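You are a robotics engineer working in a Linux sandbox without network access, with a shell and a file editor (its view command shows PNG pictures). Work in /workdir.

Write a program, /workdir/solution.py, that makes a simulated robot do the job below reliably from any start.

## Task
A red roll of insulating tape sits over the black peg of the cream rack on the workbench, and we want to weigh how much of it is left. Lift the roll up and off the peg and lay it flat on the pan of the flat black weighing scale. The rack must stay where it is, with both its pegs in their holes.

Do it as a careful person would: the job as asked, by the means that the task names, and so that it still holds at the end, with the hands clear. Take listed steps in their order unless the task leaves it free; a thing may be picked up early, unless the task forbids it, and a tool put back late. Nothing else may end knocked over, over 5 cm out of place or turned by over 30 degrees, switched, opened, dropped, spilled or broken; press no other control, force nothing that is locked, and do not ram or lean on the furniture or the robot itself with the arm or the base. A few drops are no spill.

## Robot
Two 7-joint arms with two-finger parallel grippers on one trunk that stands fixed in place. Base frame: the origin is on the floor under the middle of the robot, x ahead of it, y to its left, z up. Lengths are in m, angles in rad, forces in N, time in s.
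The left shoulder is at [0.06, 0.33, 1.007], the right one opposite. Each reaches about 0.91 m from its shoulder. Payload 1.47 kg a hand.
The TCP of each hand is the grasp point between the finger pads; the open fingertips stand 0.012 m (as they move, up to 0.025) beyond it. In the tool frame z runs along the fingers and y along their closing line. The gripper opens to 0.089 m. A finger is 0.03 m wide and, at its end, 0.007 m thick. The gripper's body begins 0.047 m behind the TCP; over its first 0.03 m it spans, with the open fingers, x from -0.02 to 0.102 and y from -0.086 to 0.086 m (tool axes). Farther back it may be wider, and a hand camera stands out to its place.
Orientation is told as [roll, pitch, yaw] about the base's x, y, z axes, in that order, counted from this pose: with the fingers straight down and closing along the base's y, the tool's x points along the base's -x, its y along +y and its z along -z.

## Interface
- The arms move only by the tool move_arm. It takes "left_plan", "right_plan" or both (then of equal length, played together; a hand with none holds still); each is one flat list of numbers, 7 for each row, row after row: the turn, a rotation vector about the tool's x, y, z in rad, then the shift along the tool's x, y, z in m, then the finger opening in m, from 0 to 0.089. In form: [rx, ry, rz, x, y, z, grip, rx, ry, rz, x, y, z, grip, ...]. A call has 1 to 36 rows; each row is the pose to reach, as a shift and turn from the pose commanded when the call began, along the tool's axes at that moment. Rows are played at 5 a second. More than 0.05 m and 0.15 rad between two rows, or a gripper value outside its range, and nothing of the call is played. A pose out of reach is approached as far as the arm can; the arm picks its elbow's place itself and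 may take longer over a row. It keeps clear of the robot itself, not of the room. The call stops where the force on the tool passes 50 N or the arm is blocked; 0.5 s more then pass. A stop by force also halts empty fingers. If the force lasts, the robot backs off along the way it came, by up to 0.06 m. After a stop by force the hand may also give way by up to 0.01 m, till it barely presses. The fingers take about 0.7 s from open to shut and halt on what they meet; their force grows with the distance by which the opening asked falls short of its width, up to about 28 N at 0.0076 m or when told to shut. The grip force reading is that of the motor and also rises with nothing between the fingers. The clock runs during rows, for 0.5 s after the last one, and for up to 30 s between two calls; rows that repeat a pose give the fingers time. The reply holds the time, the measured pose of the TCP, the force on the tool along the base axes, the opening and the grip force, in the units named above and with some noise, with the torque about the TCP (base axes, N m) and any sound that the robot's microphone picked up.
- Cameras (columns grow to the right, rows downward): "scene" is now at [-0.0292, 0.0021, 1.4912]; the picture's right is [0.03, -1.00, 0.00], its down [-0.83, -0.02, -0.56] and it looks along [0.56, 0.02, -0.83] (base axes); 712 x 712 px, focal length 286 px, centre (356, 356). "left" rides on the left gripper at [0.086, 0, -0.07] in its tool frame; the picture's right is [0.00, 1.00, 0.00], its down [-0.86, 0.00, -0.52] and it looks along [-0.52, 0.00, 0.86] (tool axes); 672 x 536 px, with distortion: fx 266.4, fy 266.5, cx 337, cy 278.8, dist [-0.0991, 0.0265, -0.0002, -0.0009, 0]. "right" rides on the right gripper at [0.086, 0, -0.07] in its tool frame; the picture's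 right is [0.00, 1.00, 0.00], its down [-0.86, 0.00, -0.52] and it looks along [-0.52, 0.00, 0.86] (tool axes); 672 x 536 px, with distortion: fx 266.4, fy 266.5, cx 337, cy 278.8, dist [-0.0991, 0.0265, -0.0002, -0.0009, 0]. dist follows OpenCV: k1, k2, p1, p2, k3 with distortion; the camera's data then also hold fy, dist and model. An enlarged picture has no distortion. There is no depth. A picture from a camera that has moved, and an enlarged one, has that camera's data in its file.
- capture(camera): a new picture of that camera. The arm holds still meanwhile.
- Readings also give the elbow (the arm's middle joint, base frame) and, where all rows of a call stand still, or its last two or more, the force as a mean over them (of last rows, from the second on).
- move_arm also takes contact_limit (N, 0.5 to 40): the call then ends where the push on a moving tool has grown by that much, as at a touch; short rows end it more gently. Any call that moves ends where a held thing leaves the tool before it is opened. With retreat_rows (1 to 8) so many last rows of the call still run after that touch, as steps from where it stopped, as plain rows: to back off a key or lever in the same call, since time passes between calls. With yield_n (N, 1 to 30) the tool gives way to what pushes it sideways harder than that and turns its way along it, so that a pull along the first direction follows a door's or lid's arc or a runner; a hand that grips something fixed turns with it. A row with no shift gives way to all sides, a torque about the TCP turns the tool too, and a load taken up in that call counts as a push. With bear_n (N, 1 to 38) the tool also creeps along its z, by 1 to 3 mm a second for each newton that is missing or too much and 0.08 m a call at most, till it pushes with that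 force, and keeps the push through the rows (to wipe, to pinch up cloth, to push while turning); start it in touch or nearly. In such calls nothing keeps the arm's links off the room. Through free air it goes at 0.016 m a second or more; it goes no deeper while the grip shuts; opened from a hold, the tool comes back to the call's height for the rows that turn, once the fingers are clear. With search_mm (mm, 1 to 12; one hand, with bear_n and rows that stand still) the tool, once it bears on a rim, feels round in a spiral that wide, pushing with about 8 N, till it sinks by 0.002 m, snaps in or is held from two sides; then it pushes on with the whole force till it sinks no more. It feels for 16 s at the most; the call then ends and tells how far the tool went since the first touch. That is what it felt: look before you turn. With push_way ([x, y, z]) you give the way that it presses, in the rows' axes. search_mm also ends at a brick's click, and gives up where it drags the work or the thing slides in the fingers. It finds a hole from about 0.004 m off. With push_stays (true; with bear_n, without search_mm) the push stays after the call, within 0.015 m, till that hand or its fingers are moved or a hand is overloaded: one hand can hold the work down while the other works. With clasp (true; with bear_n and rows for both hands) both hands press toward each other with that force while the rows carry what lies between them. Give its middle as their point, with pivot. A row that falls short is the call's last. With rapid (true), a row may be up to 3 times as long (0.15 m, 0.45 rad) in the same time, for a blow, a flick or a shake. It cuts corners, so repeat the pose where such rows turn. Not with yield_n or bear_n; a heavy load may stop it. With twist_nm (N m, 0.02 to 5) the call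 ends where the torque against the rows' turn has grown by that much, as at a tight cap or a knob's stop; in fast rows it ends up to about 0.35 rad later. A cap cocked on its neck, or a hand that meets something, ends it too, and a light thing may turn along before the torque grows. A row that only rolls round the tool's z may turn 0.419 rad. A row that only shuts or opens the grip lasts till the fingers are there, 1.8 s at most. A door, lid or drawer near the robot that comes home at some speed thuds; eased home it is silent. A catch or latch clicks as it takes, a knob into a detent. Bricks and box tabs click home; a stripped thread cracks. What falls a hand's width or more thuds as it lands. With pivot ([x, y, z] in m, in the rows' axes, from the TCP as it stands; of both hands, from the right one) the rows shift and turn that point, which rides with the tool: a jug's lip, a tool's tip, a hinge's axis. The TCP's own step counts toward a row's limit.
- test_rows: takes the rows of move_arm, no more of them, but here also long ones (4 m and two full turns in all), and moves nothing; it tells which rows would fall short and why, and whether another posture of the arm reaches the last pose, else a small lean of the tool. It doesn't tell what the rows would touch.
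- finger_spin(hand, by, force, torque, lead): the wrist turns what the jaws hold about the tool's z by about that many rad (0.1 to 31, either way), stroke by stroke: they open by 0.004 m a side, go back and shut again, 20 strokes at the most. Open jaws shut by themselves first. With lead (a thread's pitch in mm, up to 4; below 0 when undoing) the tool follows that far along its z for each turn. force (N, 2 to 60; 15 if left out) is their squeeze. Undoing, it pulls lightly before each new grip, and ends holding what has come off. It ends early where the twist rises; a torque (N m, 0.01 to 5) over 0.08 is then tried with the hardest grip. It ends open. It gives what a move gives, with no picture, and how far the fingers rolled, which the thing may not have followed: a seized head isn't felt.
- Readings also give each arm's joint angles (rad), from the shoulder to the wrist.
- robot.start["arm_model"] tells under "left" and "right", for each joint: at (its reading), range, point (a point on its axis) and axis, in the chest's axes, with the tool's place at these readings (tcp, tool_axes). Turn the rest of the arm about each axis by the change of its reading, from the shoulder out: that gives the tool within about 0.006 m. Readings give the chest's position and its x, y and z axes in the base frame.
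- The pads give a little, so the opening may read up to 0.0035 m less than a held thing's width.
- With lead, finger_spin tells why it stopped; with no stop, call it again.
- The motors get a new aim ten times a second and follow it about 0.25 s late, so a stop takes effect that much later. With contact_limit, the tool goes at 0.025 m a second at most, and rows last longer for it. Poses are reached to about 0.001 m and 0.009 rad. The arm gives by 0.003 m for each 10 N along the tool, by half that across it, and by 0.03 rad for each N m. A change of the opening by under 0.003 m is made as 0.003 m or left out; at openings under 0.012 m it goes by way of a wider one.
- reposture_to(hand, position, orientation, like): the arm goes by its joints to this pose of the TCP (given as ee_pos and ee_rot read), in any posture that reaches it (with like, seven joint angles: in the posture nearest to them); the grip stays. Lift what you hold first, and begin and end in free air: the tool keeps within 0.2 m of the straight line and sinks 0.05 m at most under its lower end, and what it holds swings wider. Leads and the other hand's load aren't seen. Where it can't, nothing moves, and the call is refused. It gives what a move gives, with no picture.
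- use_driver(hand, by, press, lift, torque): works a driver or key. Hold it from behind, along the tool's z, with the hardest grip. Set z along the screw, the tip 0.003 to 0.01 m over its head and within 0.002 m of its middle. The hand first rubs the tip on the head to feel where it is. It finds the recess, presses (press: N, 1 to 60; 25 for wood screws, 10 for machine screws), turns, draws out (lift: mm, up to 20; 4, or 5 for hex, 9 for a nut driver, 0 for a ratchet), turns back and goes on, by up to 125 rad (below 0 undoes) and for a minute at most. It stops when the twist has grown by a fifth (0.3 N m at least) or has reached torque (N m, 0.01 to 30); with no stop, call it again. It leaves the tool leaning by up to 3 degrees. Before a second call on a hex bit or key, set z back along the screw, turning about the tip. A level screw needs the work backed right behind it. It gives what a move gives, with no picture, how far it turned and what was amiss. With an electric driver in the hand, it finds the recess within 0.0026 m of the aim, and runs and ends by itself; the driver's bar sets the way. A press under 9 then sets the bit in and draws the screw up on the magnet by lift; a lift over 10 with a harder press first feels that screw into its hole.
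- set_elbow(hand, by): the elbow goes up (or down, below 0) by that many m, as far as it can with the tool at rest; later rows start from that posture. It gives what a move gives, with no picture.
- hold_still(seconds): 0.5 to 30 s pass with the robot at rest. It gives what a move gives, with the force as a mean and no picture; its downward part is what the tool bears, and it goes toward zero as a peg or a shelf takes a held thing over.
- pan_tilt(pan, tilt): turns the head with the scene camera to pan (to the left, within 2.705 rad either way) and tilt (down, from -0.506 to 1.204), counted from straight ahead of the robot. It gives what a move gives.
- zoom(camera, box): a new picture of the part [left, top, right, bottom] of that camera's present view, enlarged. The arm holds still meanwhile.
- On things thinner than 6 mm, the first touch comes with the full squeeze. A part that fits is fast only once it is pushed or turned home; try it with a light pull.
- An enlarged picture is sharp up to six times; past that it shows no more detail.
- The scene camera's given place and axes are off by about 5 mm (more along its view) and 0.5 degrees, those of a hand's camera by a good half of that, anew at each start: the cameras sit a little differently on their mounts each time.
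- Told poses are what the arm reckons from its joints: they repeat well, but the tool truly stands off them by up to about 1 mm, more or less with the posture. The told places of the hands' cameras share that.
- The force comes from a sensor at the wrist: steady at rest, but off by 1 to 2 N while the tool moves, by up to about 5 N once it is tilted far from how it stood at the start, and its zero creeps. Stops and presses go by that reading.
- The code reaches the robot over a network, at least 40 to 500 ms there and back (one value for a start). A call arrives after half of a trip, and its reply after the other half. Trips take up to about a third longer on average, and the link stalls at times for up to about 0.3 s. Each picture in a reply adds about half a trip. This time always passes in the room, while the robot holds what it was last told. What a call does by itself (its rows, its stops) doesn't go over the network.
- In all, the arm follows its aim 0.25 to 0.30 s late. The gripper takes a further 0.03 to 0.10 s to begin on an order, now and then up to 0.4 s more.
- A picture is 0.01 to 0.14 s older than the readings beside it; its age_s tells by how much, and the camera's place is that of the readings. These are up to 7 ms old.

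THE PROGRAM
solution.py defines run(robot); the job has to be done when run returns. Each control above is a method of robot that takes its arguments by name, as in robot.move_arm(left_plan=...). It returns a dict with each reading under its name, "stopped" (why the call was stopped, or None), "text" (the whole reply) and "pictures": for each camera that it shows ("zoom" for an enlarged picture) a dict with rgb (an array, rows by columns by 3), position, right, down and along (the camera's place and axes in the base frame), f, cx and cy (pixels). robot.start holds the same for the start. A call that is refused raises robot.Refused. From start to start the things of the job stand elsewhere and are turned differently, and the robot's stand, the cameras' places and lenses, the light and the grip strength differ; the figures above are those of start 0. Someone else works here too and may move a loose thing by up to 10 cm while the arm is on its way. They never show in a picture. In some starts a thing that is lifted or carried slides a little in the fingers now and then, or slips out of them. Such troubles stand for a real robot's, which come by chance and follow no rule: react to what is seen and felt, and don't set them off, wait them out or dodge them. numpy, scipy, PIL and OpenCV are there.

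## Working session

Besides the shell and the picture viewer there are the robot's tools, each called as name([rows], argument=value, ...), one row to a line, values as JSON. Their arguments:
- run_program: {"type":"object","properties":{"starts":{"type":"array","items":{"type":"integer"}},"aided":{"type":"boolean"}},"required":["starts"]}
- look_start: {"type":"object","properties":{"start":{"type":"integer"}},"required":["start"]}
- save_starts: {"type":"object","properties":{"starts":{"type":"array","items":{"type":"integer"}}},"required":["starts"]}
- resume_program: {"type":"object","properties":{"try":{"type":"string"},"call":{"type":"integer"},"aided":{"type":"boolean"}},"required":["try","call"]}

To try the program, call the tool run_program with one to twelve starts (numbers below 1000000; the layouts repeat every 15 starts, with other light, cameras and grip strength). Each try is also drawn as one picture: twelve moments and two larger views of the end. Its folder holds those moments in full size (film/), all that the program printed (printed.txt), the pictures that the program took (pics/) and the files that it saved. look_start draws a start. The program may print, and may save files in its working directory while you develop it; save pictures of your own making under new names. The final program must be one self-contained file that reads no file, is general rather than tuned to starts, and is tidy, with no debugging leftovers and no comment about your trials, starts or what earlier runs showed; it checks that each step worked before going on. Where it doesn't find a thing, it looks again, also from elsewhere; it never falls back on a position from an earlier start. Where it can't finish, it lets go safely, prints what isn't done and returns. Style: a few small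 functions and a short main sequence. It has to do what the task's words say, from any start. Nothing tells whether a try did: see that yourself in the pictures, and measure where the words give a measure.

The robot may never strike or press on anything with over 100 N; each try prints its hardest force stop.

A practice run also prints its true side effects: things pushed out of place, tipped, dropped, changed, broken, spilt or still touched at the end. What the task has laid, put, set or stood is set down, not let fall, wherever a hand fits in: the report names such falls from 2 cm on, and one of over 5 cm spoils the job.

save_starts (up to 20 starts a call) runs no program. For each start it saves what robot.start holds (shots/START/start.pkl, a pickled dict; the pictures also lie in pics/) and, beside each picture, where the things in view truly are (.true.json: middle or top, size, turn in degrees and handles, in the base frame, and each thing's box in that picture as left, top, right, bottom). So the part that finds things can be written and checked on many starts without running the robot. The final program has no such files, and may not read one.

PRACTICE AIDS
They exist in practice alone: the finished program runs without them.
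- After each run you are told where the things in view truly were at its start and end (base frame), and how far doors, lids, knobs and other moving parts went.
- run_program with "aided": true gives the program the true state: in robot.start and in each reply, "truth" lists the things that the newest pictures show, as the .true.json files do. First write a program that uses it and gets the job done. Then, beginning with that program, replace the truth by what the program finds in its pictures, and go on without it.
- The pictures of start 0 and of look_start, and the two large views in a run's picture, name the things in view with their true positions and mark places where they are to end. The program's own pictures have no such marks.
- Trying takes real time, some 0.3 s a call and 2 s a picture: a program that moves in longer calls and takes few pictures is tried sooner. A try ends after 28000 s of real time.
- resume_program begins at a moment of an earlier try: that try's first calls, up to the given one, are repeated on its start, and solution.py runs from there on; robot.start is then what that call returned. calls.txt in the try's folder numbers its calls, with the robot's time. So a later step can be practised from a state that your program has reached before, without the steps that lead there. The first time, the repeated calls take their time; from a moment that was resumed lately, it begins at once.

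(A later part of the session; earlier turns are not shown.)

run_program(starts=[0,1,2,3,5,7], aided=true)

```text
start 0: the program ran to its end; ended at 41 s after 28 calls; force stops 0; side effects: none; picture: runs/003_start0/film.png
truly, at the start (base frame, m): insulating tape roll middle [0.583, -0.08, 0.831], turned -90.0 degrees; bench scale pan top [0.631, 0.16, 0.818], turned -90.0 degrees; bench scale tare button middle [0.527, 0.105, 0.819], slid to -0.0 (shut 0.0, open 0.002); dowel pin middle [0.583, -0.08, 0.831], turned -90.0 degrees; dowel pin middle [0.583, -0.024, 0.831], turned -90.0 degrees; pin rack middle [0.583, -0.08, 0.811], turned -90.0 degrees; bench scale middle [0.613, 0.16, 0.809], turned -90.0 degrees; insulating tape roll middle [0.613, -0.26, 0.809], turned -90.0 degrees
truly, at the end (base frame, m): insulating tape roll middle [0.631, 0.159, 0.827], turned -17.0 degrees; bench scale pan top [0.631, 0.16, 0.818], turned -90.0 degrees; insulating tape roll middle [0.613, -0.26, 0.809], turned -90.0 degrees; bench scale tare button middle [0.527, 0.105, 0.819], slid to -0.0 (shut 0.0, open 0.002); bench scale middle [0.613, 0.16, 0.809], turned -90.0 degrees
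truly, parts that move: bench scale tare button slides from 0 (shut) to 2 (open) mm: -0 at the start, -0 to -0 on the way, -0 at the end
, -90.0, 0), ('bench scale pan', [0.631, 0.16, 0.818], -90.0, None), ('insulating tape roll', [0.613, -0.26, 0.809], -90.0, 0)]
23.2 left [ 0.583 -0.08   0.845] err [-0.7 -0.1  0.6] 0.006 None [-0.1, 0.0, 0.2] 0.066 27.9 [0.771, 0.806, -0.162, 1.225, 0.122, 1.121, -0.965] []
25.0 left [ 0.583 -0.08   0.893] err [ 0.1  0.6 -0.7] 0.002 None [0.0, 0.3, -0.5] 0.066 28.0 [0.761, 0.764, -0.157, 1.161, 0.115, 1.223, -0.962] []
lifted [('insulating tape roll', [0.583, -0.08, 0.879], -90.0, 0), ('bench scale pan', [0.631, 0.16, 0.818], -90.0, None), ('insulating tape roll', [0.613, -0.26, 0.809], -90.0, 0)]
28.8 left [0.631 0.16  0.892] err [ 0.1 -0.4 -0.1] 0.007 None [-0.2, -0.1, -0.4] 0.066 27.6 [0.656, 0.531, -0.459, 1.595, 0.264, 1.075, -0.168] []
over [('insulating tape roll', [0.631, 0.16, 0.878], -17.0, 0), ('bench scale pan', [0.631, 0.16, 0.818], -90.0, None), ('insulating tape roll', [0.613, -0.26, 0.809], -90.0, 0)]
30.5 left [0.631 0.16  0.86 ] err [0.6 0.7 0. ] 0.007 None [0.0, 0.2, -0.2] 0.066 28.5 [0.649, 0.574, -0.445, 1.625, 0.276, 1.007, -0.166] []
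32.9 left [0.631 0.16  0.834] err [ 0.5 -0.8  7.8] 0.005 stopped in row 9 (left hand): the force on the tool changed by as much as was asked; the commanded pose now lies on the row's line, as far along as the tool got [0.0, 0.2, 0.3] 0.066 27.7 [0.639, 0.597, -0.428, 1.642, 0.29, 0.965, -0.183] []
down [('insulating tape roll', [0.631, 0.159, 0.828], -17.0, 0), ('bench scale pan', [0.631, 0.16, 0.818], -90.0, None), ('insulating tape roll', [0.613, -0.26, 0.809], -90.0, 0)]
34.2 left [0.632 0.159 0.842] err [ 0.   0.  -0.1] 0.006 None [-0.2, 0.3, 0.0] 0.0887 0.1 [0.639, 0.597, -0.429, 1.642, 0.291, 0.967, -0.175] []
35.8 left [0.632 0.159 0.901] err [-0.5  0.6  0.6] 0.008 None [0.0, 0.0, -0.1] 0.0887 0.0 [0.646, 0.513, -0.445, 1.588, 0.241, 1.087, -0.152] []
37.3 left [0.631 0.16  0.992] err [-0.5 -0.6  0.4] 0.008 None [-0.1, 0.2, 0.3] 0.0887 0.0 [0.632, 0.459, -0.45, 1.401, 0.194, 1.325, -0.11] []
40.4 left [0.4  0.42 1.08] err [ 1.2  1.3 -0.7] 0.008 None [-0.2, 0.0, 0.2] 0.0887 0.2 [0.541, -0.538, -0.602, 2.114, -0.29, 1.494, -1.269] []
scene [('insulating tape roll', [0.631, 0.159, 0.827], -17.0, 0), ('bench scale pan', [0.631, 0.16, 0.818], -90.0, None), ('insulating tape roll', [0.613, -0.26, 0.809], -90.0, 0)]
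scenezoom [('insulating tape roll', [0.631, 0.159, 0.827], -17.0, 0), ('bench scale pan', [0.631, 0.16, 0.818], -90.0, None), ('insulating tape roll', [0.613, -0.26, 0.809], -90.0, 0)]
done

start 1: the program ran to its end; ended at 44 s after 28 calls; force stops 0; side effects: none; picture: runs/003_start1/film.png
truly, at the start (base frame, m): insulating tape roll middle [0.69, -0.264, 0.831], turned -90.0 degrees; bench scale pan top [0.738, -0.024, 0.818], turned -90.0 degrees; bench scale tare button middle [0.634, -0.079, 0.819], slid to -0.0 (shut 0.0, open 0.002); bench scale middle [0.72, -0.024, 0.809], turned -90.0 degrees; dowel pin middle [0.69, -0.264, 0.831], turned -90.0 degrees; dowel pin middle [0.69, -0.208, 0.831], turned -90.0 degrees; pin rack middle [0.69, -0.264, 0.811], turned -90.0 degrees
truly, at the end (base frame, m): insulating tape roll middle [0.738, -0.024, 0.827], turned -156.0 degrees; bench scale pan top [0.738, -0.024, 0.818], turned -90.0 degrees; dowel pin middle [0.69, -0.264, 0.831], turned -90.0 degrees; insulating tape roll middle [0.72, -0.444, 0.809], turned -90.0 degrees; pin rack middle [0.69, -0.264, 0.811], turned -90.0 degrees; dowel pin middle [0.69, -0.208, 0.831], turned -90.0 degrees
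truly, parts that move: bench scale tare button slides from 0 (shut) to 2 (open) mm: -0 at the start, -0 to -0 on the way, -0 at the end; vise release button slides from 0 (shut) to 6 (open) mm: -0 at the start, -0 to -0 on the way, -0 at the end; vise jaw slides from 0 (shut) to 97 (open) mm: 61.6 at the start, 61.6 to 61.6 on the way, 61.6 at the end
0.024, 0.818], -90.0, None), ('insulating tape roll', [0.72, -0.444, 0.809], -90.0, 0)]
24.6 right [ 0.69  -0.267  0.849] err [0.1 0.1 0. ] 0.003 None [-0.2, 0.0, -0.1] 0.066 27.7 [0.513, 0.836, -0.78, 1.408, 0.953, 1.288, -2.044] []
26.4 right [ 0.69  -0.267  0.897] err [-0.2 -0.5  0.3] 0.007 None [0.1, 0.4, -0.4] 0.066 27.9 [0.501, 0.777, -0.792, 1.353, 0.894, 1.368, -1.991] []
lifted [('insulating tape roll', [0.69, -0.265, 0.881], -90.0, 0), ('bench scale pan', [0.738, -0.024, 0.818], -90.0, None), ('insulating tape roll', [0.72, -0.444, 0.809], -90.0, 0)]
30.4 right [ 0.736 -0.025  0.897] err [ 0.7 -0.2 -1.3] 0.008 None [0.1, 0.1, -0.5] 0.066 28.4 [0.977, 1.033, -1.0, 1.173, 0.974, 1.016, -0.419] []
over [('insulating tape roll', [0.738, -0.023, 0.88], -156.0, 0), ('bench scale pan', [0.738, -0.024, 0.818], -90.0, None), ('insulating tape roll', [0.72, -0.444, 0.809], -90.0, 0)]
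32.3 right [ 0.736 -0.025  0.864] err [-0.1  0.4 -0.4] 0.006 None [0.0, 0.0, -0.4] 0.066 27.7 [0.974, 1.059, -0.955, 1.208, 1.002, 0.949, -0.454] []
35.0 right [ 0.736 -0.025  0.838] err [ 0.6 -0.2  6.8] 0.003 stopped in row 9 (right hand): the force on the tool changed by as much as was asked; the commanded pose now lies on the row's line, as far along as the tool got [0.2, -0.1, 0.3] 0.066 27.8 [0.965, 1.08, -0.932, 1.215, 1.009, 0.918, -0.456] []
down [('insulating tape roll', [0.738, -0.024, 0.828], -156.0, 0), ('bench scale pan', [0.738, -0.024, 0.818], -90.0, None), ('insulating tape roll', [0.72, -0.444, 0.809], -90.0, 0)]
36.4 right [ 0.736 -0.025  0.844] err [0. 0. 0.] 0.002 None [0.1, 0.1, 0.2] 0.0889 0.0 [0.965, 1.08, -0.932, 1.215, 1.009, 0.918, -0.456] []
38.0 right [ 0.736 -0.025  0.904] err [-1.  -0.1 -0.2] 0.006 None [-0.1, 0.0, -0.2] 0.0889 0.1 [0.965, 1.004, -0.969, 1.171, 0.929, 1.014, -0.403] []
39.5 right [ 0.72  -0.032  0.991] err [-0.1  0.6 -0.2] 0.007 None [0.2, 0.1, -0.2] 0.0889 0.0 [1.002, 0.88, -1.045, 1.154, 0.866, 1.145, -0.375] []
43.3 right [ 0.4  -0.42  1.08] err [-0.1 -0.7  1.4] 0.003 None [-0.2, -0.3, -0.2] 0.0889 0.0 [2.054, 0.56, -2.531, 2.119, 0.311, 1.499, -1.876] []
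scene [('insulating tape roll', [0.738, -0.024, 0.827], -156.0, 0), ('bench scale pan', [0.738, -0.024, 0.818], -90.0, None), ('insulating tape roll', [0.72, -0.444, 0.809], -90.0, 0)]
scenezoom [('insulating tape roll', [0.738, -0.024, 0.827], -156.0, 0), ('bench scale pan', [0.738, -0.024, 0.818], -90.0, None), ('insulating tape roll', [0.72, -0.444, 0.809], -90.0, 0)]
done

start 2: the program ran to its end; ended at 37 s after 28 calls; force stops 0; side effects: none; picture: runs/003_start2/film.png
truly, at the start (base frame, m): insulating tape roll middle [0.559, -0.13, 0.831], turned -90.0 degrees; bench scale pan top [0.607, 0.11, 0.818], turned -90.0 degrees; bench scale tare button middle [0.503, 0.055, 0.819], slid to -0.0 (shut 0.0, open 0.002); bench scale middle [0.589, 0.11, 0.809], turned -90.0 degrees; dowel pin middle [0.559, -0.074, 0.831], turned -90.0 degrees; dowel pin middle [0.559, -0.13, 0.831], turned -90.0 degrees; pin rack middle [0.559, -0.13, 0.811], turned -90.0 degrees
truly, at the end (base frame, m): insulating tape roll middle [0.607, 0.111, 0.827], turned -22.0 degrees; bench scale pan top [0.607, 0.11, 0.818], turned -90.0 degrees; insulating tape roll middle [0.589, -0.31, 0.809], turned -90.0 degrees; dowel pin middle [0.559, -0.13, 0.831], turned -90.0 degrees; pin rack middle [0.559, -0.13, 0.811], turned -90.0 degrees
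truly, parts that move: bench scale tare button slides from 0 (shut) to 2 (open) mm: -0 at the start, -0 to -0 on the way, -0 at the end
.13, 0.831], -90.0, 0), ('bench scale pan', [0.607, 0.11, 0.818], -90.0, None), ('insulating tape roll', [0.589, -0.31, 0.809], -90.0, 0)]
21.2 left [ 0.559 -0.13   0.845] err [0.  0.  0.5] 0.008 None [0.2, 0.3, 0.7] 0.066 27.8 [0.958, 0.89, -0.365, 1.119, 0.302, 1.175, -0.962] []
22.8 left [ 0.559 -0.13   0.893] err [ 0.2  0.8 -0.3] 0.006 None [0.1, 0.0, -1.2] 0.066 28.6 [0.941, 0.855, -0.36, 1.038, 0.283, 1.288, -0.951] []
lifted [('insulating tape roll', [0.559, -0.13, 0.879], -90.0, 0), ('bench scale pan', [0.607, 0.11, 0.818], -90.0, None), ('insulating tape roll', [0.589, -0.31, 0.809], -90.0, 0)]
26.1 left [0.607 0.11  0.893] err [ 1.2 -0.5  0.8] 0.005 None [0.4, 0.0, -0.5] 0.066 28.0 [0.929, 0.578, -0.691, 1.604, 0.4, 1.11, -0.251] []
over [('insulating tape roll', [0.608, 0.11, 0.879], -22.0, 0), ('bench scale pan', [0.607, 0.11, 0.818], -90.0, None), ('insulating tape roll', [0.589, -0.31, 0.809], -90.0, 0)]
27.4 left [0.607 0.11  0.86 ] err [-0.3 -0.4 -0.2] 0.008 None [0.1, -0.1, -0.6] 0.066 27.9 [0.923, 0.609, -0.665, 1.658, 0.421, 1.023, -0.265] []
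29.6 left [0.607 0.11  0.834] err [0.4 0.6 8.2] 0.006 stopped in row 8 (left hand): the force on the tool changed by as much as was asked; the commanded pose now lies on the row's line, as far along as the tool got [0.7, 0.0, 0.4] 0.066 28.1 [0.908, 0.63, -0.646, 1.676, 0.442, 0.981, -0.272] []
down [('insulating tape roll', [0.608, 0.111, 0.828], -22.0, 0), ('bench scale pan', [0.607, 0.11, 0.818], -90.0, None), ('insulating tape roll', [0.589, -0.31, 0.809], -90.0, 0)]
31.1 left [0.607 0.111 0.842] err [-0.4 -0.3  0.1] 0.007 None [0.9, 0.2, 0.1] 0.0889 0.0 [0.902, 0.634, -0.642, 1.667, 0.443, 0.993, -0.274] []
32.3 left [0.607 0.11  0.902] err [ 0.4 -0.2 -0.2] 0.007 None [-0.4, 0.6, -0.7] 0.0889 0.0 [0.915, 0.555, -0.67, 1.602, 0.37, 1.119, -0.234] []
33.5 left [0.607 0.11  0.992] err [-0.4 -0.5  0.7] 0.005 None [0.7, 0.1, -0.4] 0.0889 0.0 [0.897, 0.48, -0.682, 1.436, 0.302, 1.33, -0.18] []
36.3 left [0.4  0.42 1.08] err [ 1.1  1.2 -0.6] 0.011 None [0.4, -0.1, -0.4] 0.0889 0.0 [0.838, -0.679, -0.771, 2.103, -0.449, 1.566, -1.117] []
scene [('insulating tape roll', [0.607, 0.111, 0.827], -22.0, 0), ('bench scale pan', [0.607, 0.11, 0.818], -90.0, None), ('insulating tape roll', [0.589, -0.31, 0.809], -90.0, 0)]
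scenezoom [('insulating tape roll', [0.607, 0.111, 0.827], -22.0, 0), ('bench scale pan', [0.607, 0.11, 0.818], -90.0, None), ('insulating tape roll', [0.589, -0.31, 0.809], -90.0, 0)]
done

start 3: the program ran to its end; ended at 57 s after 45 calls; force stops 0; side effects: none; picture: runs/003_start3/film.png
truly, at the start (base frame, m): insulating tape roll middle [0.74, -0.24, 0.831], turned -90.0 degrees; bench scale pan top [0.788, 0.0, 0.818], turned -90.0 degrees; dowel pin middle [0.74, -0.24, 0.831], turned -90.0 degrees; pin rack middle [0.74, -0.24, 0.811], turned -90.0 degrees; dowel pin middle [0.74, -0.184, 0.831], turned -90.0 degrees; insulating tape roll middle [0.77, -0.42, 0.809], turned -90.0 degrees; bench scale tare button middle [0.684, -0.055, 0.819], slid to -0.0 (shut 0.0, open 0.002)
truly, at the end (base frame, m): insulating tape roll middle [0.787, -0.001, 0.827], turned -146.0 degrees; bench scale pan top [0.788, 0.0, 0.818], turned -90.0 degrees
truly, parts that move: bench scale tare button slides from 0 (shut) to 2 (open) mm: -0 at the start, -0 to -0 on the way, -0 at the end; vise release button slides from 0 (shut) to 6 (open) mm: -0 at the start, -0 to -0 on the way, -0 at the end; vise jaw slides from 0 (shut) to 97 (open) mm: 61.6 at the start, 61.6 to 61.6 on the way, 61.6 at the end
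3, -0.604, 1.082, 1.038, 1.398, -1.984] []
pre [('insulating tape roll', [0.738, -0.24, 0.831], -90.0, 0), ('bench scale pan', [0.788, 0.0, 0.818], -90.0, None), ('insulating tape roll', [0.77, -0.42, 0.809], -90.0, 0)]
39.9 right [ 0.738 -0.244  0.85 ] err [ 0.8 -0.9  0.3] 0.003 None [1.1, -0.6, 0.9] 0.066 28.7 [0.279, 0.986, -0.602, 1.073, 1.037, 1.401, -1.981] []
41.6 right [ 0.738 -0.244  0.898] err [-0.6  0.7 -0.5] 0.008 None [1.3, -0.5, 0.5] 0.066 27.5 [0.257, 0.944, -0.6, 1.004, 0.995, 1.487, -1.918] []
lifted [('insulating tape roll', [0.737, -0.24, 0.879], -89.0, 0), ('bench scale pan', [0.788, 0.0, 0.818], -90.0, None), ('insulating tape roll', [0.77, -0.42, 0.809], -90.0, 0)]
45.2 right [ 0.784 -0.002  0.897] err [1.  0.7 0.6] 0.002 None [0.6, 0.9, -0.6] 0.0653 28.2 [0.871, 1.098, -0.88, 1.03, 0.993, 0.822, -0.408] []
over [('insulating tape roll', [0.788, -0.001, 0.879], -147.0, 1), ('bench scale pan', [0.788, 0.0, 0.818], -90.0, None), ('insulating tape roll', [0.77, -0.42, 0.809], -90.0, 0)]
46.6 right [ 0.784 -0.002  0.864] err [-0.2 -0.4 -0.2] 0.003 None [0.6, 1.5, -0.6] 0.0653 28.4 [0.871, 1.129, -0.841, 1.063, 1.012, 0.757, -0.436] []
48.9 right [ 0.784 -0.002  0.838] err [ 0.1 -0.1  8.7] 0.002 stopped in row 8 (right hand): the force on the tool changed by as much as was asked; the commanded pose now lies on the row's line, as far along as the tool got [1.0, 1.2, 0.1] 0.0653 27.9 [0.862, 1.15, -0.819, 1.063, 1.019, 0.728, -0.445] []
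down [('insulating tape roll', [0.787, -0.001, 0.828], -147.0, 0), ('bench scale pan', [0.788, 0.0, 0.818], -90.0, None), ('insulating tape roll', [0.77, -0.42, 0.809], -90.0, 0)]
50.0 right [ 0.784 -0.002  0.847] err [ 0.  -0.1 -0.1] 0.006 None [1.1, 1.2, -0.3] 0.0888 0.0 [0.86, 1.147, -0.812, 1.068, 1.026, 0.724, -0.452] []
51.4 right [ 0.784 -0.002  0.907] err [-0.3  0.2  0. ] 0.002 None [0.9, 1.3, -0.6] 0.0888 0.1 [0.862, 1.07, -0.852, 1.033, 0.948, 0.822, -0.394] []
52.8 right [ 0.761 -0.012  0.99 ] err [-0.  -0.3 -0.2] 0.001 None [1.0, 1.2, -0.4] 0.0888 0.1 [0.942, 0.916, -0.948, 1.114, 0.901, 0.929, -0.387] []
56.7 right [ 0.4  -0.42  1.08] err [-1.4  1.2  1.2] 0.007 None [0.3, -0.1, 0.4] 0.0888 0.0 [2.087, 0.553, -2.552, 2.122, 0.3, 1.497, -1.854] []
scene [('insulating tape roll', [0.787, -0.001, 0.827], -146.0, 0), ('bench scale pan', [0.788, 0.0, 0.818], -90.0, None)]
scenezoom [('insulating tape roll', [0.787, -0.001, 0.827], -146.0, 0), ('bench scale pan', [0.788, 0.0, 0.818], -90.0, None)]
done

start 5: the program ran to its end; ended at 36 s after 28 calls; force stops 0; side effects: none; picture: runs/003_start5/film.png
truly, at the start (base frame, m): insulating tape roll middle [0.477, -0.08, 0.831], turned -90.0 degrees; bench scale pan top [0.525, 0.16, 0.818], turned -90.0 degrees; bench scale middle [0.507, 0.16, 0.809], turned -90.0 degrees; bench scale tare button middle [0.421, 0.105, 0.819], slid to -0.0 (shut 0.0, open 0.002); dowel pin middle [0.477, -0.08, 0.831], turned -90.0 degrees; dowel pin middle [0.477, -0.024, 0.831], turned -90.0 degrees; pin rack middle [0.477, -0.08, 0.811], turned -90.0 degrees; insulating tape roll middle [0.507, -0.26, 0.809], turned -90.0 degrees; test block middle [0.745, 0.39, 0.834], turned -102.0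 degrees
truly, at the end (base frame, m): insulating tape roll middle [0.525, 0.16, 0.827], turned -20.0 degrees; bench scale pan top [0.525, 0.16, 0.818], turned -90.0 degrees; insulating tape roll middle [0.507, -0.26, 0.809], turned -90.0 degrees; bench scale middle [0.507, 0.16, 0.809], turned -90.0 degrees; bench scale tare button middle [0.421, 0.105, 0.819], slid to -0.0 (shut 0.0, open 0.002); test block middle [0.745, 0.39, 0.834], turned -102.0 degrees; dowel pin middle [0.477, -0.08, 0.831], turned -90.0 degrees; pin rack middle [0.477, -0.08, 0.811], turned -90.0 degrees
truly, parts that move: bench scale tare button slides from 0 (shut) to 2 (open) mm: -0 at the start, -0 to -0 on the way, -0 at the end
 -90.0, 0), ('bench scale pan', [0.525, 0.16, 0.818], -90.0, None), ('insulating tape roll', [0.507, -0.26, 0.809], -90.0, 0)]
20.7 left [ 0.477 -0.08   0.845] err [-0.1 -0.6  0.1] 0.009 None [0.2, 0.0, 0.1] 0.0661 28.0 [0.951, 0.517, -0.202, 1.712, 0.12, 0.92, -0.864] []
22.3 left [ 0.477 -0.08   0.893] err [ 0.1  0.3 -0.3] 0.006 None [0.1, 0.3, -0.5] 0.0661 27.4 [0.944, 0.461, -0.201, 1.651, 0.098, 1.045, -0.86] []
lifted [('insulating tape roll', [0.477, -0.079, 0.879], -90.0, 0), ('bench scale pan', [0.525, 0.16, 0.818], -90.0, None), ('insulating tape roll', [0.507, -0.26, 0.809], -90.0, 0)]
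25.6 left [0.525 0.16  0.893] err [-0.3 -0.7 -1. ] 0.005 None [-0.1, -0.2, -0.4] 0.0661 27.8 [0.799, 0.188, -0.468, 2.059, 0.108, 0.916, -0.082] []
over [('insulating tape roll', [0.524, 0.16, 0.878], -20.0, 0), ('bench scale pan', [0.525, 0.16, 0.818], -90.0, None), ('insulating tape roll', [0.507, -0.26, 0.809], -90.0, 0)]
26.9 left [0.525 0.16  0.86 ] err [-0.3  1.2  0.5] 0.005 None [0.3, -0.2, -0.1] 0.0661 28.1 [0.85, 0.25, -0.524, 2.096, 0.169, 0.836, -0.119] []
29.1 left [0.525 0.16  0.834] err [ 0.9 -0.5  7.8] 0.005 stopped in row 8 (left hand): the force on the tool changed by as much as was asked; the commanded pose now lies on the row's line, as far along as the tool got [0.1, 0.2, 0.6] 0.0661 28.0 [0.836, 0.288, -0.506, 2.105, 0.195, 0.791, -0.136] []
down [('insulating tape roll', [0.526, 0.16, 0.828], -20.0, 0), ('bench scale pan', [0.525, 0.16, 0.818], -90.0, None), ('insulating tape roll', [0.507, -0.26, 0.809], -90.0, 0)]
30.6 left [0.526 0.16  0.842] err [-0.8  0.1 -0.2] 0.004 None [0.3, 0.0, 0.3] 0.0889 0.1 [0.836, 0.286, -0.504, 2.108, 0.194, 0.791, -0.143] []
31.8 left [0.525 0.16  0.901] err [-0.2  0.1 -0.3] 0.005 None [-0.1, 0.2, -0.2] 0.0889 0.1 [0.85, 0.178, -0.52, 2.049, 0.11, 0.939, -0.084] []
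33.0 left [0.525 0.16  0.991] err [ 0.1 -0.3  0.4] 0.005 None [-0.1, -0.2, -0.3] 0.0889 0.1 [0.845, 0.082, -0.511, 1.885, 0.044, 1.189, -0.026] []
35.4 left [0.4  0.42 1.08] err [0.4 0.3 0.4] 0.003 None [0.0, -0.3, 0.0] 0.0889 0.1 [0.749, -0.632, -0.721, 2.107, -0.401, 1.541, -1.152] []
scene [('insulating tape roll', [0.525, 0.16, 0.827], -20.0, 0), ('bench scale pan', [0.525, 0.16, 0.818], -90.0, None), ('insulating tape roll', [0.507, -0.26, 0.809], -90.0, 0)]
scenezoom [('insulating tape roll', [0.525, 0.16, 0.827], -20.0, 0), ('bench scale pan', [0.525, 0.16, 0.818], -90.0, None), ('insulating tape roll', [0.507, -0.26, 0.809], -90.0, 0)]
done

start 7: the program ran to its end; ended at 91 s after 52 calls; force stops 0; side effects: none; picture: runs/003_start7/film.png
truly, at the start (base frame, m): insulating tape roll middle [0.822, -0.18, 0.831], turned -90.0 degrees; bench scale pan top [0.87, 0.06, 0.818], turned -90.0 degrees
truly, at the end (base frame, m): insulating tape roll middle [0.857, 0.064, 0.827], turned -97.0 degrees; bench scale pan top [0.87, 0.06, 0.818], turned -90.0 degrees
truly, parts that move: bench scale tare button slides from 0 (shut) to 2 (open) mm: -0 at the start, -0 to -0 on the way, -0 at the end; vise release button slides from 0 (shut) to 6 (open) mm: -0 at the start, -0 to -0 on the way, -0 at the end; vise jaw slides from 0 (shut) to 97 (open) mm: 61.6 at the start, 61.6 to 61.6 on the way, 61.6 at the end; vise handle turns from 0 (shut) to 360 (open) degrees: 0 at the start, 0 to 0 on the way, 0 at the end; sash lever turns from 0 (shut) to 80 (open) degrees: -0 at the start, -0 to -0 on the way, -0 at the end
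0.1] 0.0888 0.0 [0.524, 0.539, 0.012, 2.101, 0.024, -0.197, -0.024] []
pre [('insulating tape roll', [0.621, 0.0, 0.809], -109.0, 0), ('bench scale pan', [0.87, 0.06, 0.818], -90.0, None), ('insulating tape roll', [0.852, -0.36, 0.809], -90.0, 0)]
67.9 left [0.616 0.003 0.828] err [-0.5 -0.1  0. ] 0.003 None [0.2, 0.0, 0.1] 0.0655 26.7 [0.525, 0.539, 0.012, 2.101, 0.024, -0.197, -0.024] []
70.0 left [0.616 0.003 0.876] err [-0.   0.4  0.1] 0.008 None [0.1, -0.1, -0.7] 0.0655 26.8 [0.55, 0.422, -0.014, 2.107, 0.03, -0.086, -0.016] []
lifted [('insulating tape roll', [0.622, 0.0, 0.858], -109.0, 0), ('bench scale pan', [0.87, 0.06, 0.818], -90.0, None), ('insulating tape roll', [0.852, -0.36, 0.809], -90.0, 0)]
74.1 left [0.85  0.067 0.876] err [ 0.6 -0.1  0.1] 0.004 None [0.0, -0.1, -0.6] 0.0655 26.4 [0.333, 1.037, -0.021, 1.028, 0.042, 0.384, -0.026] []
over [('insulating tape roll', [0.857, 0.065, 0.858], -97.0, 0), ('bench scale pan', [0.87, 0.06, 0.818], -90.0, None), ('insulating tape roll', [0.852, -0.36, 0.809], -90.0, 0)]
76.0 left [0.85  0.067 0.864] err [ 0.4 -0.5  0.8] 0.006 None [-0.2, 0.1, -0.7] 0.0655 27.0 [0.337, 1.051, -0.024, 1.04, 0.038, 0.347, -0.024] []
78.7 left [0.85  0.067 0.838] err [ 0.4 -0.5  7.6] 0.005 stopped in row 9 (left hand): the force on the tool changed by as much as was asked; the commanded pose now lies on the row's line, as far along as the tool got [-0.3, -0.2, 0.3] 0.0655 26.9 [0.335, 1.082, -0.019, 1.038, 0.04, 0.318, -0.026] []
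down [('insulating tape roll', [0.857, 0.064, 0.828], -97.0, 0), ('bench scale pan', [0.87, 0.06, 0.818], -90.0, None), ('insulating tape roll', [0.852, -0.36, 0.809], -90.0, 0)]
80.5 left [0.851 0.066 0.846] err [-0.9  0.   0.2] 0.006 None [0.0, 0.1, 0.0] 0.0884 0.0 [0.34, 1.08, -0.028, 1.037, 0.042, 0.33, -0.014] []
82.4 left [0.85  0.066 0.906] err [ 0.6 -0.1 -0. ] 0.005 None [0.0, -0.3, -0.4] 0.0884 0.1 [0.335, 0.993, -0.021, 1.018, 0.038, 0.436, -0.023] []
84.7 left [0.82  0.076 0.985] err [-0.  -0.2 -0.9] 0.002 None [0.0, -0.1, -0.4] 0.0884 0.2 [0.34, 0.752, -0.026, 1.215, 0.031, 0.476, -0.019] []
89.7 left [0.4  0.42 1.08] err [-0.5 -1.5  1.2] 0.008 None [0.0, -0.1, -0.2] 0.0884 0.1 [-0.138, -0.433, -0.089, 2.129, -0.04, 1.443, -1.508] []
scene [('insulating tape roll', [0.857, 0.064, 0.827], -97.0, 0), ('bench scale pan', [0.87, 0.06, 0.818], -90.0, None)]
scenezoom [('insulating tape roll', [0.857, 0.064, 0.827], -97.0, 0), ('bench scale pan', [0.87, 0.06, 0.818], -90.0, None)]
done
```

```bash
cd /workdir; grep -hE "PLAN|TOP|MOVED|LOST" runs/003_start*/printed.txt; sed -e 's/stopped in row.*got/TOUCH/' -e "s/insulating tape //g; s/bench scale //g" runs/003_start3/printed.txt | cut -c1-210 | head -42; ls runs/003_start3
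```

```text
PLAN left [  0. -90.] [0.631 0.16  0.818] 0
TOP 0.8405787115323086
PLAN right [20. 90.] [ 0.738 -0.024  0.818] 0
TOP 0.8405427936939629
PLAN left [  0. -90.] [0.607 0.11  0.818] 0
TOP 0.8407787115323085
PLAN right [30. 90.] [0.788 0.    0.818] 0
TOP 0.8411763768187511
LOST
PLAN right [30. 90.] [0.788 0.    0.818] 0
TOP 0.8409763768187511
PLAN left [  0. -90.] [0.525 0.16  0.818] 0
TOP 0.8405787115323086
PLAN right [30. 50.] [0.62 0.   0.8 ] 1
TOP 0.8405763768187511
PLAN left [ 40.         -30.46554492] [0.85576975 0.06474342 0.818     ] 0
TOP 0.8188462513062759
3.6 left [0.4  0.42 1.08] err [-0.8  0.7 -0.2] 0.006 None [-0.4, -0.1, -0.2] 0.0888 0.1 [0.286, -0.476, -0.422, 2.124, -0.187, 1.466, -1.374] []
7.3 right [ 0.4  -0.42  1.08] err [0.1 0.4 0.2] 0.004 None [0.2, 0.2, 0.0] 0.0888 0.1 [0.546, -0.546, -0.597, 2.117, -0.297, 1.496, -1.258] []
scene [('roll', [0.74, -0.24, 0.831], -90.0, 0), ('pan', [0.788, 0.0, 0.818], -90.0, None)]
scenezoom [('roll', [0.74, -0.24, 0.831], -90.0, 0), ('pan', [0.788, 0.0, 0.818], -90.0, None)]
PLAN right [30. 90.] [0.788 0.    0.818] 0
10.5 right [ 0.74  -0.284  0.989] err [0.2 0.5 2.8] 0.011 None [0.7, 0.8, 1.5] 0.0888 0.1 [0.077, 0.963, -0.562, 0.665, 0.956, 1.714, -1.794] []
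11.8 right [ 0.74  -0.244  0.92 ] err [ 0.2 -0.  -1. ] 0.008 None [1.4, -0.6, 1.0] 0.0888 0.1 [0.251, 0.934, -0.616, 0.969, 1.005, 1.518, -1.89] []
hand [('roll', [0.74, -0.24, 0.831], -90.0, 0), ('pan', [0.788, 0.0, 0.818], -90.0, None), ('roll', [0.77, -0.42, 0.809], -90.0, 0)]
handzoom [('roll', [0.74, -0.24, 0.831], -90.0, 0), ('pan', [0.788, 0.0, 0.818], -90.0, None), ('roll', [0.77, -0.42, 0.809], -90.0, 0)]
13.2 right [ 0.74  -0.244  0.88 ] err [-0.2 -0.1 -0.3] 0.005 None [1.2, -0.7, 1.2] 0.0501 0.1 [0.262, 0.963, -0.595, 1.021, 1.005, 1.452, -1.939] []
15.0 right [ 0.74  -0.244  0.858] err [ 0.  -0.4 10.8] 0.008 TOUCH [1.0, -0.3, 1.8] 0.0501 0.0 [0.26, 0.969, -0.585, 1.044, 1.014, 1.428, -1.95] []
TOP 0.8411763768187511
15.9 right [ 0.74  -0.245  0.873] err [0.1 0.  0. ] 0.005 None [1.2, -0.3, 1.0] 0.0501 0.0 [0.26, 0.967, -0.586, 1.031, 1.002, 1.436, -1.946] []
16.7 right [ 0.74  -0.245  0.873] err [ 0.  -0.1  0. ] 0.005 None [1.2, -0.3, 1.2] 0.0888 0.0 [0.26, 0.967, -0.586, 1.031, 1.002, 1.436, -1.946] []
18.4 right [ 0.74  -0.244  0.85 ] err [0.  0.4 0.1] 0.008 None [1.3, -0.4, 1.2] 0.0888 0.1 [0.262, 0.984, -0.569, 1.063, 1.018, 1.393, -1.969] []
pre [('roll', [0.74, -0.24, 0.831], -90.0, 0), ('pan', [0.788, 0.0, 0.818], -90.0, None), ('roll', [0.77, -0.42, 0.809], -90.0, 0)]
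20.0 right [ 0.74  -0.244  0.85 ] err [ 0.4 -0.4  0.3] 0.004 None [1.5, 0.5, 3.7] 0.066 27.5 [0.258, 0.99, -0.571, 1.054, 1.011, 1.398, -1.972] []
21.6 right [ 0.74  -0.244  0.898] err [-0.5 -1.  -0.1] 0.008 stopped in row 5 (right hand): the held thing left the tool; the commanded pose is now the measured one [1.4, -0.3, 0.8] 0.0501 0.0 [0.246, 0.932, -0
lifted [('roll', [0.738, -0.24, 0.831], -90.0, 0), ('pan', [0.788, 0.0, 0.818], -90.0, None), ('roll', [0.77, -0.42, 0.809], -90.0, 0)]
time: 21.6
left_ee_pos: [0.3993, 0.4202, 1.0798]
left_ee_rot: [0.003, 0.0, 1.845]
left_wrist_force: [-0.1, -0.2, -0.2]
left_moment: [0.03, -0.02, 0.0]
left_finger_gap: 0.0888
left_gripper_force: 0.0
left_joint angles: [0.284, -0.478, -0.419, 2.126, -0.188, 1.463, -1.367]
left_elbow: [-0.022, 0.3759, 1.289]
right_ee_pos: [0.7395, -0.2452, 0.8978]
right_ee_rot: [0.0, 0.527, -1.578]
right_wrist_force: [1.4, -0.3, 0.8]
right_moment: [-0.04, 0.18, 0.11]
right_finger_gap: 0.0501
right_gripper_force: 0.0
right_joint angles: [0.246, 0.932, -0.571, 1.018, 0.977, 1.461, -1.911]
right_elbow: [0.3209, -0.294, 1.1459]
right joints allow a turn about the tool's z of: [4.887, -1.222]
chest position: [0.0001, 0.0001, 1.0069]
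chest axes: [[1.0, 0.0, 0.0], [0.0, 1.0, 0.0001], [0.0, -0.0001, 1.0]]
head pan, tilt: [0.079, 0.508]
stopped in row 5 (right hand): the held thing left the tool; the commanded pose is now the measured one
LOST
calls.txt
film
film.png
log.pkl
pics
printed.txt
solution.py
```

```bash
cd /workdir; python3 - <<'E'
s=open('aided.py').read()
s=s.replace("LOG=[]\n","""LOG=[]
import builtins
def print(*a):
    t=' '.join(map(str,a))
    open('log.txt','a').write(t+'\\n')
    if any(k in t[:14] for k in ('PLAN','MOVED','LOST','no plan')): builtins.print(t)
""")
open('aided.py','w').write(s); open('solution.py','w').write(s)
E
```

```text
(no output)
```

run_program(starts=[4,6,8,9,10,11,12,13,14], aided=true)

```text
start 4: the program ran to its end; ended at 41 s after 28 calls; force stops 0; side effects: none; picture: runs/004_start4/film.png
truly, at the start (base frame, m): insulating tape roll middle [0.69, -0.252, 0.831], turned -90.0 degrees; bench scale pan top [0.738, -0.012, 0.818], turned -90.0 degrees; dowel pin middle [0.69, -0.252, 0.831], turned -90.0 degrees; dowel pin middle [0.69, -0.196, 0.831], turned -90.0 degrees; pin rack middle [0.69, -0.252, 0.811], turned -90.0 degrees
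truly, at the end (base frame, m): insulating tape roll middle [0.738, -0.012, 0.827], turned -155.0 degrees; bench scale pan top [0.738, -0.012, 0.818], turned -90.0 degrees; insulating tape roll middle [0.72, -0.432, 0.809], turned -90.0 degrees; pin rack middle [0.69, -0.252, 0.811], turned -90.0 degrees; dowel pin middle [0.69, -0.196, 0.831], turned -90.0 degrees
truly, parts that move: bench scale tare button slides from 0 (shut) to 2 (open) mm: -0 at the start, -0 to -0 on the way, -0 at the end; vise release button slides from 0 (shut) to 6 (open) mm: -0 at the start, -0 to -0 on the way, -0 at the end; vise jaw slides from 0 (shut) to 97 (open) mm: 61.6 at the start, 61.6 to 61.6 on the way, 61.6 at the end
PLAN right [20. 90.] [ 0.738 -0.012  0.818] 0

start 6: the program ran to its end; ended at 40 s after 28 calls; force stops 0; side effects: none; picture: runs/004_start6/film.png
truly, at the start (base frame, m): insulating tape roll middle [0.69, -0.185, 0.831], turned -90.0 degrees; bench scale pan top [0.738, 0.055, 0.818], turned -90.0 degrees; bench scale tare button middle [0.634, 0.0, 0.819], slid to -0.0 (shut 0.0, open 0.002); bench scale middle [0.72, 0.055, 0.809], turned -90.0 degrees; dowel pin middle [0.69, -0.185, 0.831], turned -90.0 degrees; dowel pin middle [0.69, -0.129, 0.831], turned -90.0 degrees; pin rack middle [0.69, -0.185, 0.811], turned -90.0 degrees; insulating tape roll middle [0.72, -0.365, 0.809], turned -90.0 degrees
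truly, at the end (base frame, m): insulating tape roll middle [0.738, 0.055, 0.827], turned -62.0 degrees; bench scale pan top [0.738, 0.055, 0.818], turned -90.0 degrees; insulating tape roll middle [0.72, -0.365, 0.809], turned -90.0 degrees; dowel pin middle [0.69, -0.185, 0.831], turned -90.0 degrees
truly, parts that move: bench scale tare button slides from 0 (shut) to 2 (open) mm: -0 at the start, -0 to -0 on the way, -0 at the end; vise release button slides from 0 (shut) to 6 (open) mm: -0 at the start, -0 to -0 on the way, -0 at the end; vise jaw slides from 0 (shut) to 97 (open) mm: 61.6 at the start, 61.6 to 61.6 on the way, 61.6 at the end
PLAN left [ 30. -50.] [0.738 0.055 0.818] 0

start 8: the program ran to its end; ended at 42 s after 28 calls; force stops 0; side effects: none; picture: runs/004_start8/film.png
truly, at the start (base frame, m): insulating tape roll middle [0.64, -0.25, 0.831], turned -90.0 degrees; bench scale pan top [0.688, -0.01, 0.818], turned -90.0 degrees; dowel pin middle [0.64, -0.25, 0.831], turned -90.0 degrees; dowel pin middle [0.64, -0.194, 0.831], turned -90.0 degrees; pin rack middle [0.64, -0.25, 0.811], turned -90.0 degrees; bench scale tare button middle [0.584, -0.065, 0.819], slid to -0.0 (shut 0.0, open 0.002)
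truly, at the end (base frame, m): insulating tape roll middle [0.687, -0.01, 0.827], turned -153.0 degrees; bench scale pan top [0.688, -0.01, 0.818], turned -90.0 degrees; insulating tape roll middle [0.67, -0.43, 0.809], turned -90.0 degrees; dowel pin middle [0.64, -0.25, 0.831], turned -90.0 degrees; pin rack middle [0.64, -0.25, 0.811], turned -90.0 degrees; dowel pin middle [0.64, -0.194, 0.831], turned -90.0 degrees; test block middle [0.745, 0.34, 0.834], turned -102.0 degrees
truly, parts that move: bench scale tare button slides from 0 (shut) to 2 (open) mm: -0 at the start, -0 to -0 on the way, -0 at the end; vise release button slides from 0 (shut) to 6 (open) mm: -0 at the start, -0 to -0 on the way, -0 at the end; vise jaw slides from 0 (shut) to 97 (open) mm: 61.6 at the start, 61.6 to 61.6 on the way, 61.6 at the end
PLAN right [10. 90.] [ 0.688 -0.01   0.818] 0

start 9: the program ran to its end; ended at 45 s after 28 calls; force stops 0; side effects: none; picture: runs/004_start9/film.png
truly, at the start (base frame, m): insulating tape roll middle [0.69, -0.079, 0.831], turned -90.0 degrees; bench scale pan top [0.738, 0.161, 0.818], turned -90.0 degrees; bench scale tare button middle [0.634, 0.106, 0.819], slid to -0.0 (shut 0.0, open 0.002); bench scale middle [0.72, 0.161, 0.809], turned -90.0 degrees; dowel pin middle [0.69, -0.023, 0.831], turned -90.0 degrees; dowel pin middle [0.69, -0.079, 0.831], turned -90.0 degrees
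truly, at the end (base frame, m): insulating tape roll middle [0.739, 0.161, 0.827], turned -29.0 degrees; bench scale pan top [0.738, 0.161, 0.818], turned -90.0 degrees
truly, parts that move: bench scale tare button slides from 0 (shut) to 2 (open) mm: -0 at the start, -0 to -0 on the way, -0 at the end; vise release button slides from 0 (shut) to 6 (open) mm: -0 at the start, -0 to -0 on the way, -0 at the end
PLAN left [ 20. -75.] [0.738 0.161 0.818] 0

start 10: the program ran to its end; ended at 106 s after 71 calls; force stops 0; side effects: tape red was dropped, not set down; insulating tape roll was let fall 5 cm into its place; picture: runs/004_start10/film.png
truly, at the start (base frame, m): insulating tape roll middle [0.562, -0.13, 0.831], turned -90.0 degrees; bench scale pan top [0.61, 0.11, 0.818], turned -90.0 degrees; dowel pin middle [0.562, -0.13, 0.831], turned -90.0 degrees; pin rack middle [0.562, -0.13, 0.811], turned -90.0 degrees; dowel pin middle [0.562, -0.074, 0.831], turned -90.0 degrees; bench scale tare button middle [0.506, 0.055, 0.819], slid to -0.0 (shut 0.0, open 0.002); insulating tape roll middle [0.592, -0.31, 0.809], turned -90.0 degrees; bench scale middle [0.592, 0.11, 0.809], turned -90.0 degrees
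truly, at the end (base frame, m): insulating tape roll middle [0.614, -0.006, 0.809], turned -54.0 degrees; bench scale pan top [0.61, 0.111, 0.818], turned -90.0 degrees; dowel pin middle [0.562, -0.074, 0.831], turned -90.0 degrees; bench scale tare button middle [0.506, 0.055, 0.819], slid to -0.0 (shut 0.0, open 0.002); bench scale middle [0.592, 0.111, 0.809], turned -90.0 degrees; dowel pin middle [0.562, -0.13, 0.831], turned -90.0 degrees; pin rack middle [0.562, -0.13, 0.811], turned -90.0 degrees; insulating tape roll middle [0.592, -0.31, 0.809], turned -90.0 degrees
truly, parts that move: bench scale tare button slides from 0 (shut) to 2 (open) mm: -0 at the start, -0 to -0 on the way, -0 at the end
PLAN left [  0. -90.] [0.61  0.11  0.818] 0
LOST
PLAN left [  0.         -31.95879371] [0.61  0.11  0.818] 0
LOST
PLAN left [  0.         -31.40436774] [0.61  0.11  0.818] 0
LOST
PLAN left [  0.         -31.28265368] [0.61  0.11  0.818] 0
LOST

start 11: the program crashed; ended at 11 s after 8 calls; force stops 0; side effects: none; picture: runs/004_start11/film.png
truly, at the start (base frame, m): insulating tape roll middle [0.74, -0.323, 0.831], turned -90.0 degrees; bench scale pan top [0.788, -0.083, 0.818], turned -90.0 degrees; dowel pin middle [0.74, -0.323, 0.831], turned -90.0 degrees; dowel pin middle [0.74, -0.267, 0.831], turned -90.0 degrees; pin rack middle [0.74, -0.323, 0.811], turned -90.0 degrees
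truly, at the end (base frame, m): insulating tape roll middle [0.74, -0.323, 0.831], turned -90.0 degrees; bench scale pan top [0.788, -0.083, 0.818], turned -90.0 degrees; dowel pin middle [0.74, -0.323, 0.831], turned -90.0 degrees; pin rack middle [0.74, -0.323, 0.811], turned -90.0 degrees; dowel pin middle [0.74, -0.267, 0.831], turned -90.0 degrees
PLAN right [20. 90.] [ 0.788 -0.083  0.818] 0
Traceback (most recent call last):
  File "solution.py", line 77, in run
    shot('handzoom',robot.zoom(camera=arm.name,box=[int(u[0]-170),int(u[1]-136),int(u[0]+170),int(u[1]+136)]))
                    ~~~~~~~~~~^^^^^^^^^^^^^^^^^^^^^^^^^^^^^^^^^^^^^^^^^^^^^^^^^^^^^^^^^^^^^^^^^^^^^^^^^^^^^^^
Refused: 826 is not a number from 0 to 672

start 12: the program ran to its end; ended at 49 s after 28 calls; force stops 0; side effects: none; picture: runs/004_start12/film.png
truly, at the start (base frame, m): insulating tape roll middle [0.725, -0.08, 0.831], turned -90.0 degrees; bench scale pan top [0.773, 0.16, 0.818], turned -90.0 degrees; dowel pin middle [0.725, -0.08, 0.831], turned -90.0 degrees; pin rack middle [0.725, -0.08, 0.811], turned -90.0 degrees; dowel pin middle [0.725, -0.024, 0.831], turned -90.0 degrees; insulating tape roll middle [0.755, -0.26, 0.809], turned -90.0 degrees; bench scale tare button middle [0.669, 0.105, 0.819], slid to -0.0 (shut 0.0, open 0.002)
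truly, at the end (base frame, m): insulating tape roll middle [0.772, 0.158, 0.827], turned -29.0 degrees; bench scale pan top [0.773, 0.16, 0.818], turned -90.0 degrees
truly, parts that move: bench scale tare button slides from 0 (shut) to 2 (open) mm: -0 at the start, -0 to -0 on the way, -0 at the end; vise release button slides from 0 (shut) to 6 (open) mm: -0 at the start, -0 to -0 on the way, -0 at the end; vise jaw slides from 0 (shut) to 97 (open) mm: 61.6 at the start, 61.6 to 61.6 on the way, 61.6 at the end
PLAN left [ 30. -75.] [0.773 0.16  0.818] 0

start 13: the program ran to its end; ended at 40 s after 28 calls; force stops 0; side effects: none; picture: runs/004_start13/film.png
truly, at the start (base frame, m): insulating tape roll middle [0.518, -0.08, 0.831], turned -90.0 degrees; bench scale pan top [0.566, 0.16, 0.818], turned -90.0 degrees; dowel pin middle [0.518, -0.08, 0.831], turned -90.0 degrees; bench scale tare button middle [0.462, 0.105, 0.819], slid to -0.0 (shut 0.0, open 0.002); dowel pin middle [0.518, -0.024, 0.831], turned -90.0 degrees; pin rack middle [0.518, -0.08, 0.811], turned -90.0 degrees; bench scale middle [0.548, 0.16, 0.809], turned -90.0 degrees; insulating tape roll middle [0.548, -0.26, 0.809], turned -90.0 degrees
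truly, at the end (base frame, m): insulating tape roll middle [0.567, 0.159, 0.827], turned -18.0 degrees; bench scale pan top [0.566, 0.16, 0.818], turned -90.0 degrees; insulating tape roll middle [0.548, -0.26, 0.809], turned -90.0 degrees; bench scale middle [0.548, 0.16, 0.809], turned -90.0 degrees; bench scale tare button middle [0.462, 0.105, 0.819], slid to -0.0 (shut 0.0, open 0.002); dowel pin middle [0.518, -0.08, 0.831], turned -90.0 degrees; pin rack middle [0.518, -0.08, 0.811], turned -90.0 degrees
truly, parts that move: bench scale tare button slides from 0 (shut) to 2 (open) mm: -0 at the start, -0 to -0 on the way, -0 at the end
PLAN left [  0. -90.] [0.566 0.16  0.818] 0

start 14: the program ran to its end; ended at 127 s after 83 calls; force stops 0; side effects: none; picture: runs/004_start14/film.png
truly, at the start (base frame, m): insulating tape roll middle [0.813, -0.13, 0.831], turned -90.0 degrees; bench scale pan top [0.861, 0.11, 0.818], turned -90.0 degrees
truly, at the end (base frame, m): insulating tape roll middle [0.847, 0.114, 0.827], turned -108.0 degrees; bench scale pan top [0.861, 0.11, 0.818], turned -90.0 degrees; bench scale middle [0.843, 0.11, 0.809], turned -90.0 degrees; bench scale tare button middle [0.757, 0.055, 0.819], slid to -0.0 (shut 0.0, open 0.002); dowel pin middle [0.813, -0.074, 0.831], turned -90.0 degrees; test block middle [0.795, 0.34, 0.834], turned -102.0 degrees; pin rack middle [0.813, -0.13, 0.811], turned -90.0 degrees; test block middle [0.945, 0.36, 0.834], turned -82.0 degrees
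truly, parts that move: bench scale tare button slides from 0 (shut) to 2 (open) mm: -0 at the start, -0 to -0 on the way, -0 at the end; vise release button slides from 0 (shut) to 6 (open) mm: -0 at the start, -0 to -0 on the way, -0 at the end; vise jaw slides from 0 (shut) to 97 (open) mm: 61.6 at the start, 61.6 to 61.6 on the way, 61.6 at the end; vise handle turns from 0 (shut) to 360 (open) degrees: 0 at the start, 0 to 0 on the way, 0 at the end; sash lever turns from 0 (shut) to 80 (open) degrees: -0 at the start, -0 to -0 on the way, -0 at the end
PLAN right [30. 60.] [0.62 0.   0.8 ] 1
LOST
PLAN right [30. 60.] [0.62 0.   0.8 ] 1
PLAN left [ 35.         -30.46554492] [0.84653565 0.11397273 0.818     ] 0
LOST
PLAN left [ 35.         -30.84345061] [0.84653565 0.11397273 0.818     ] 0
```

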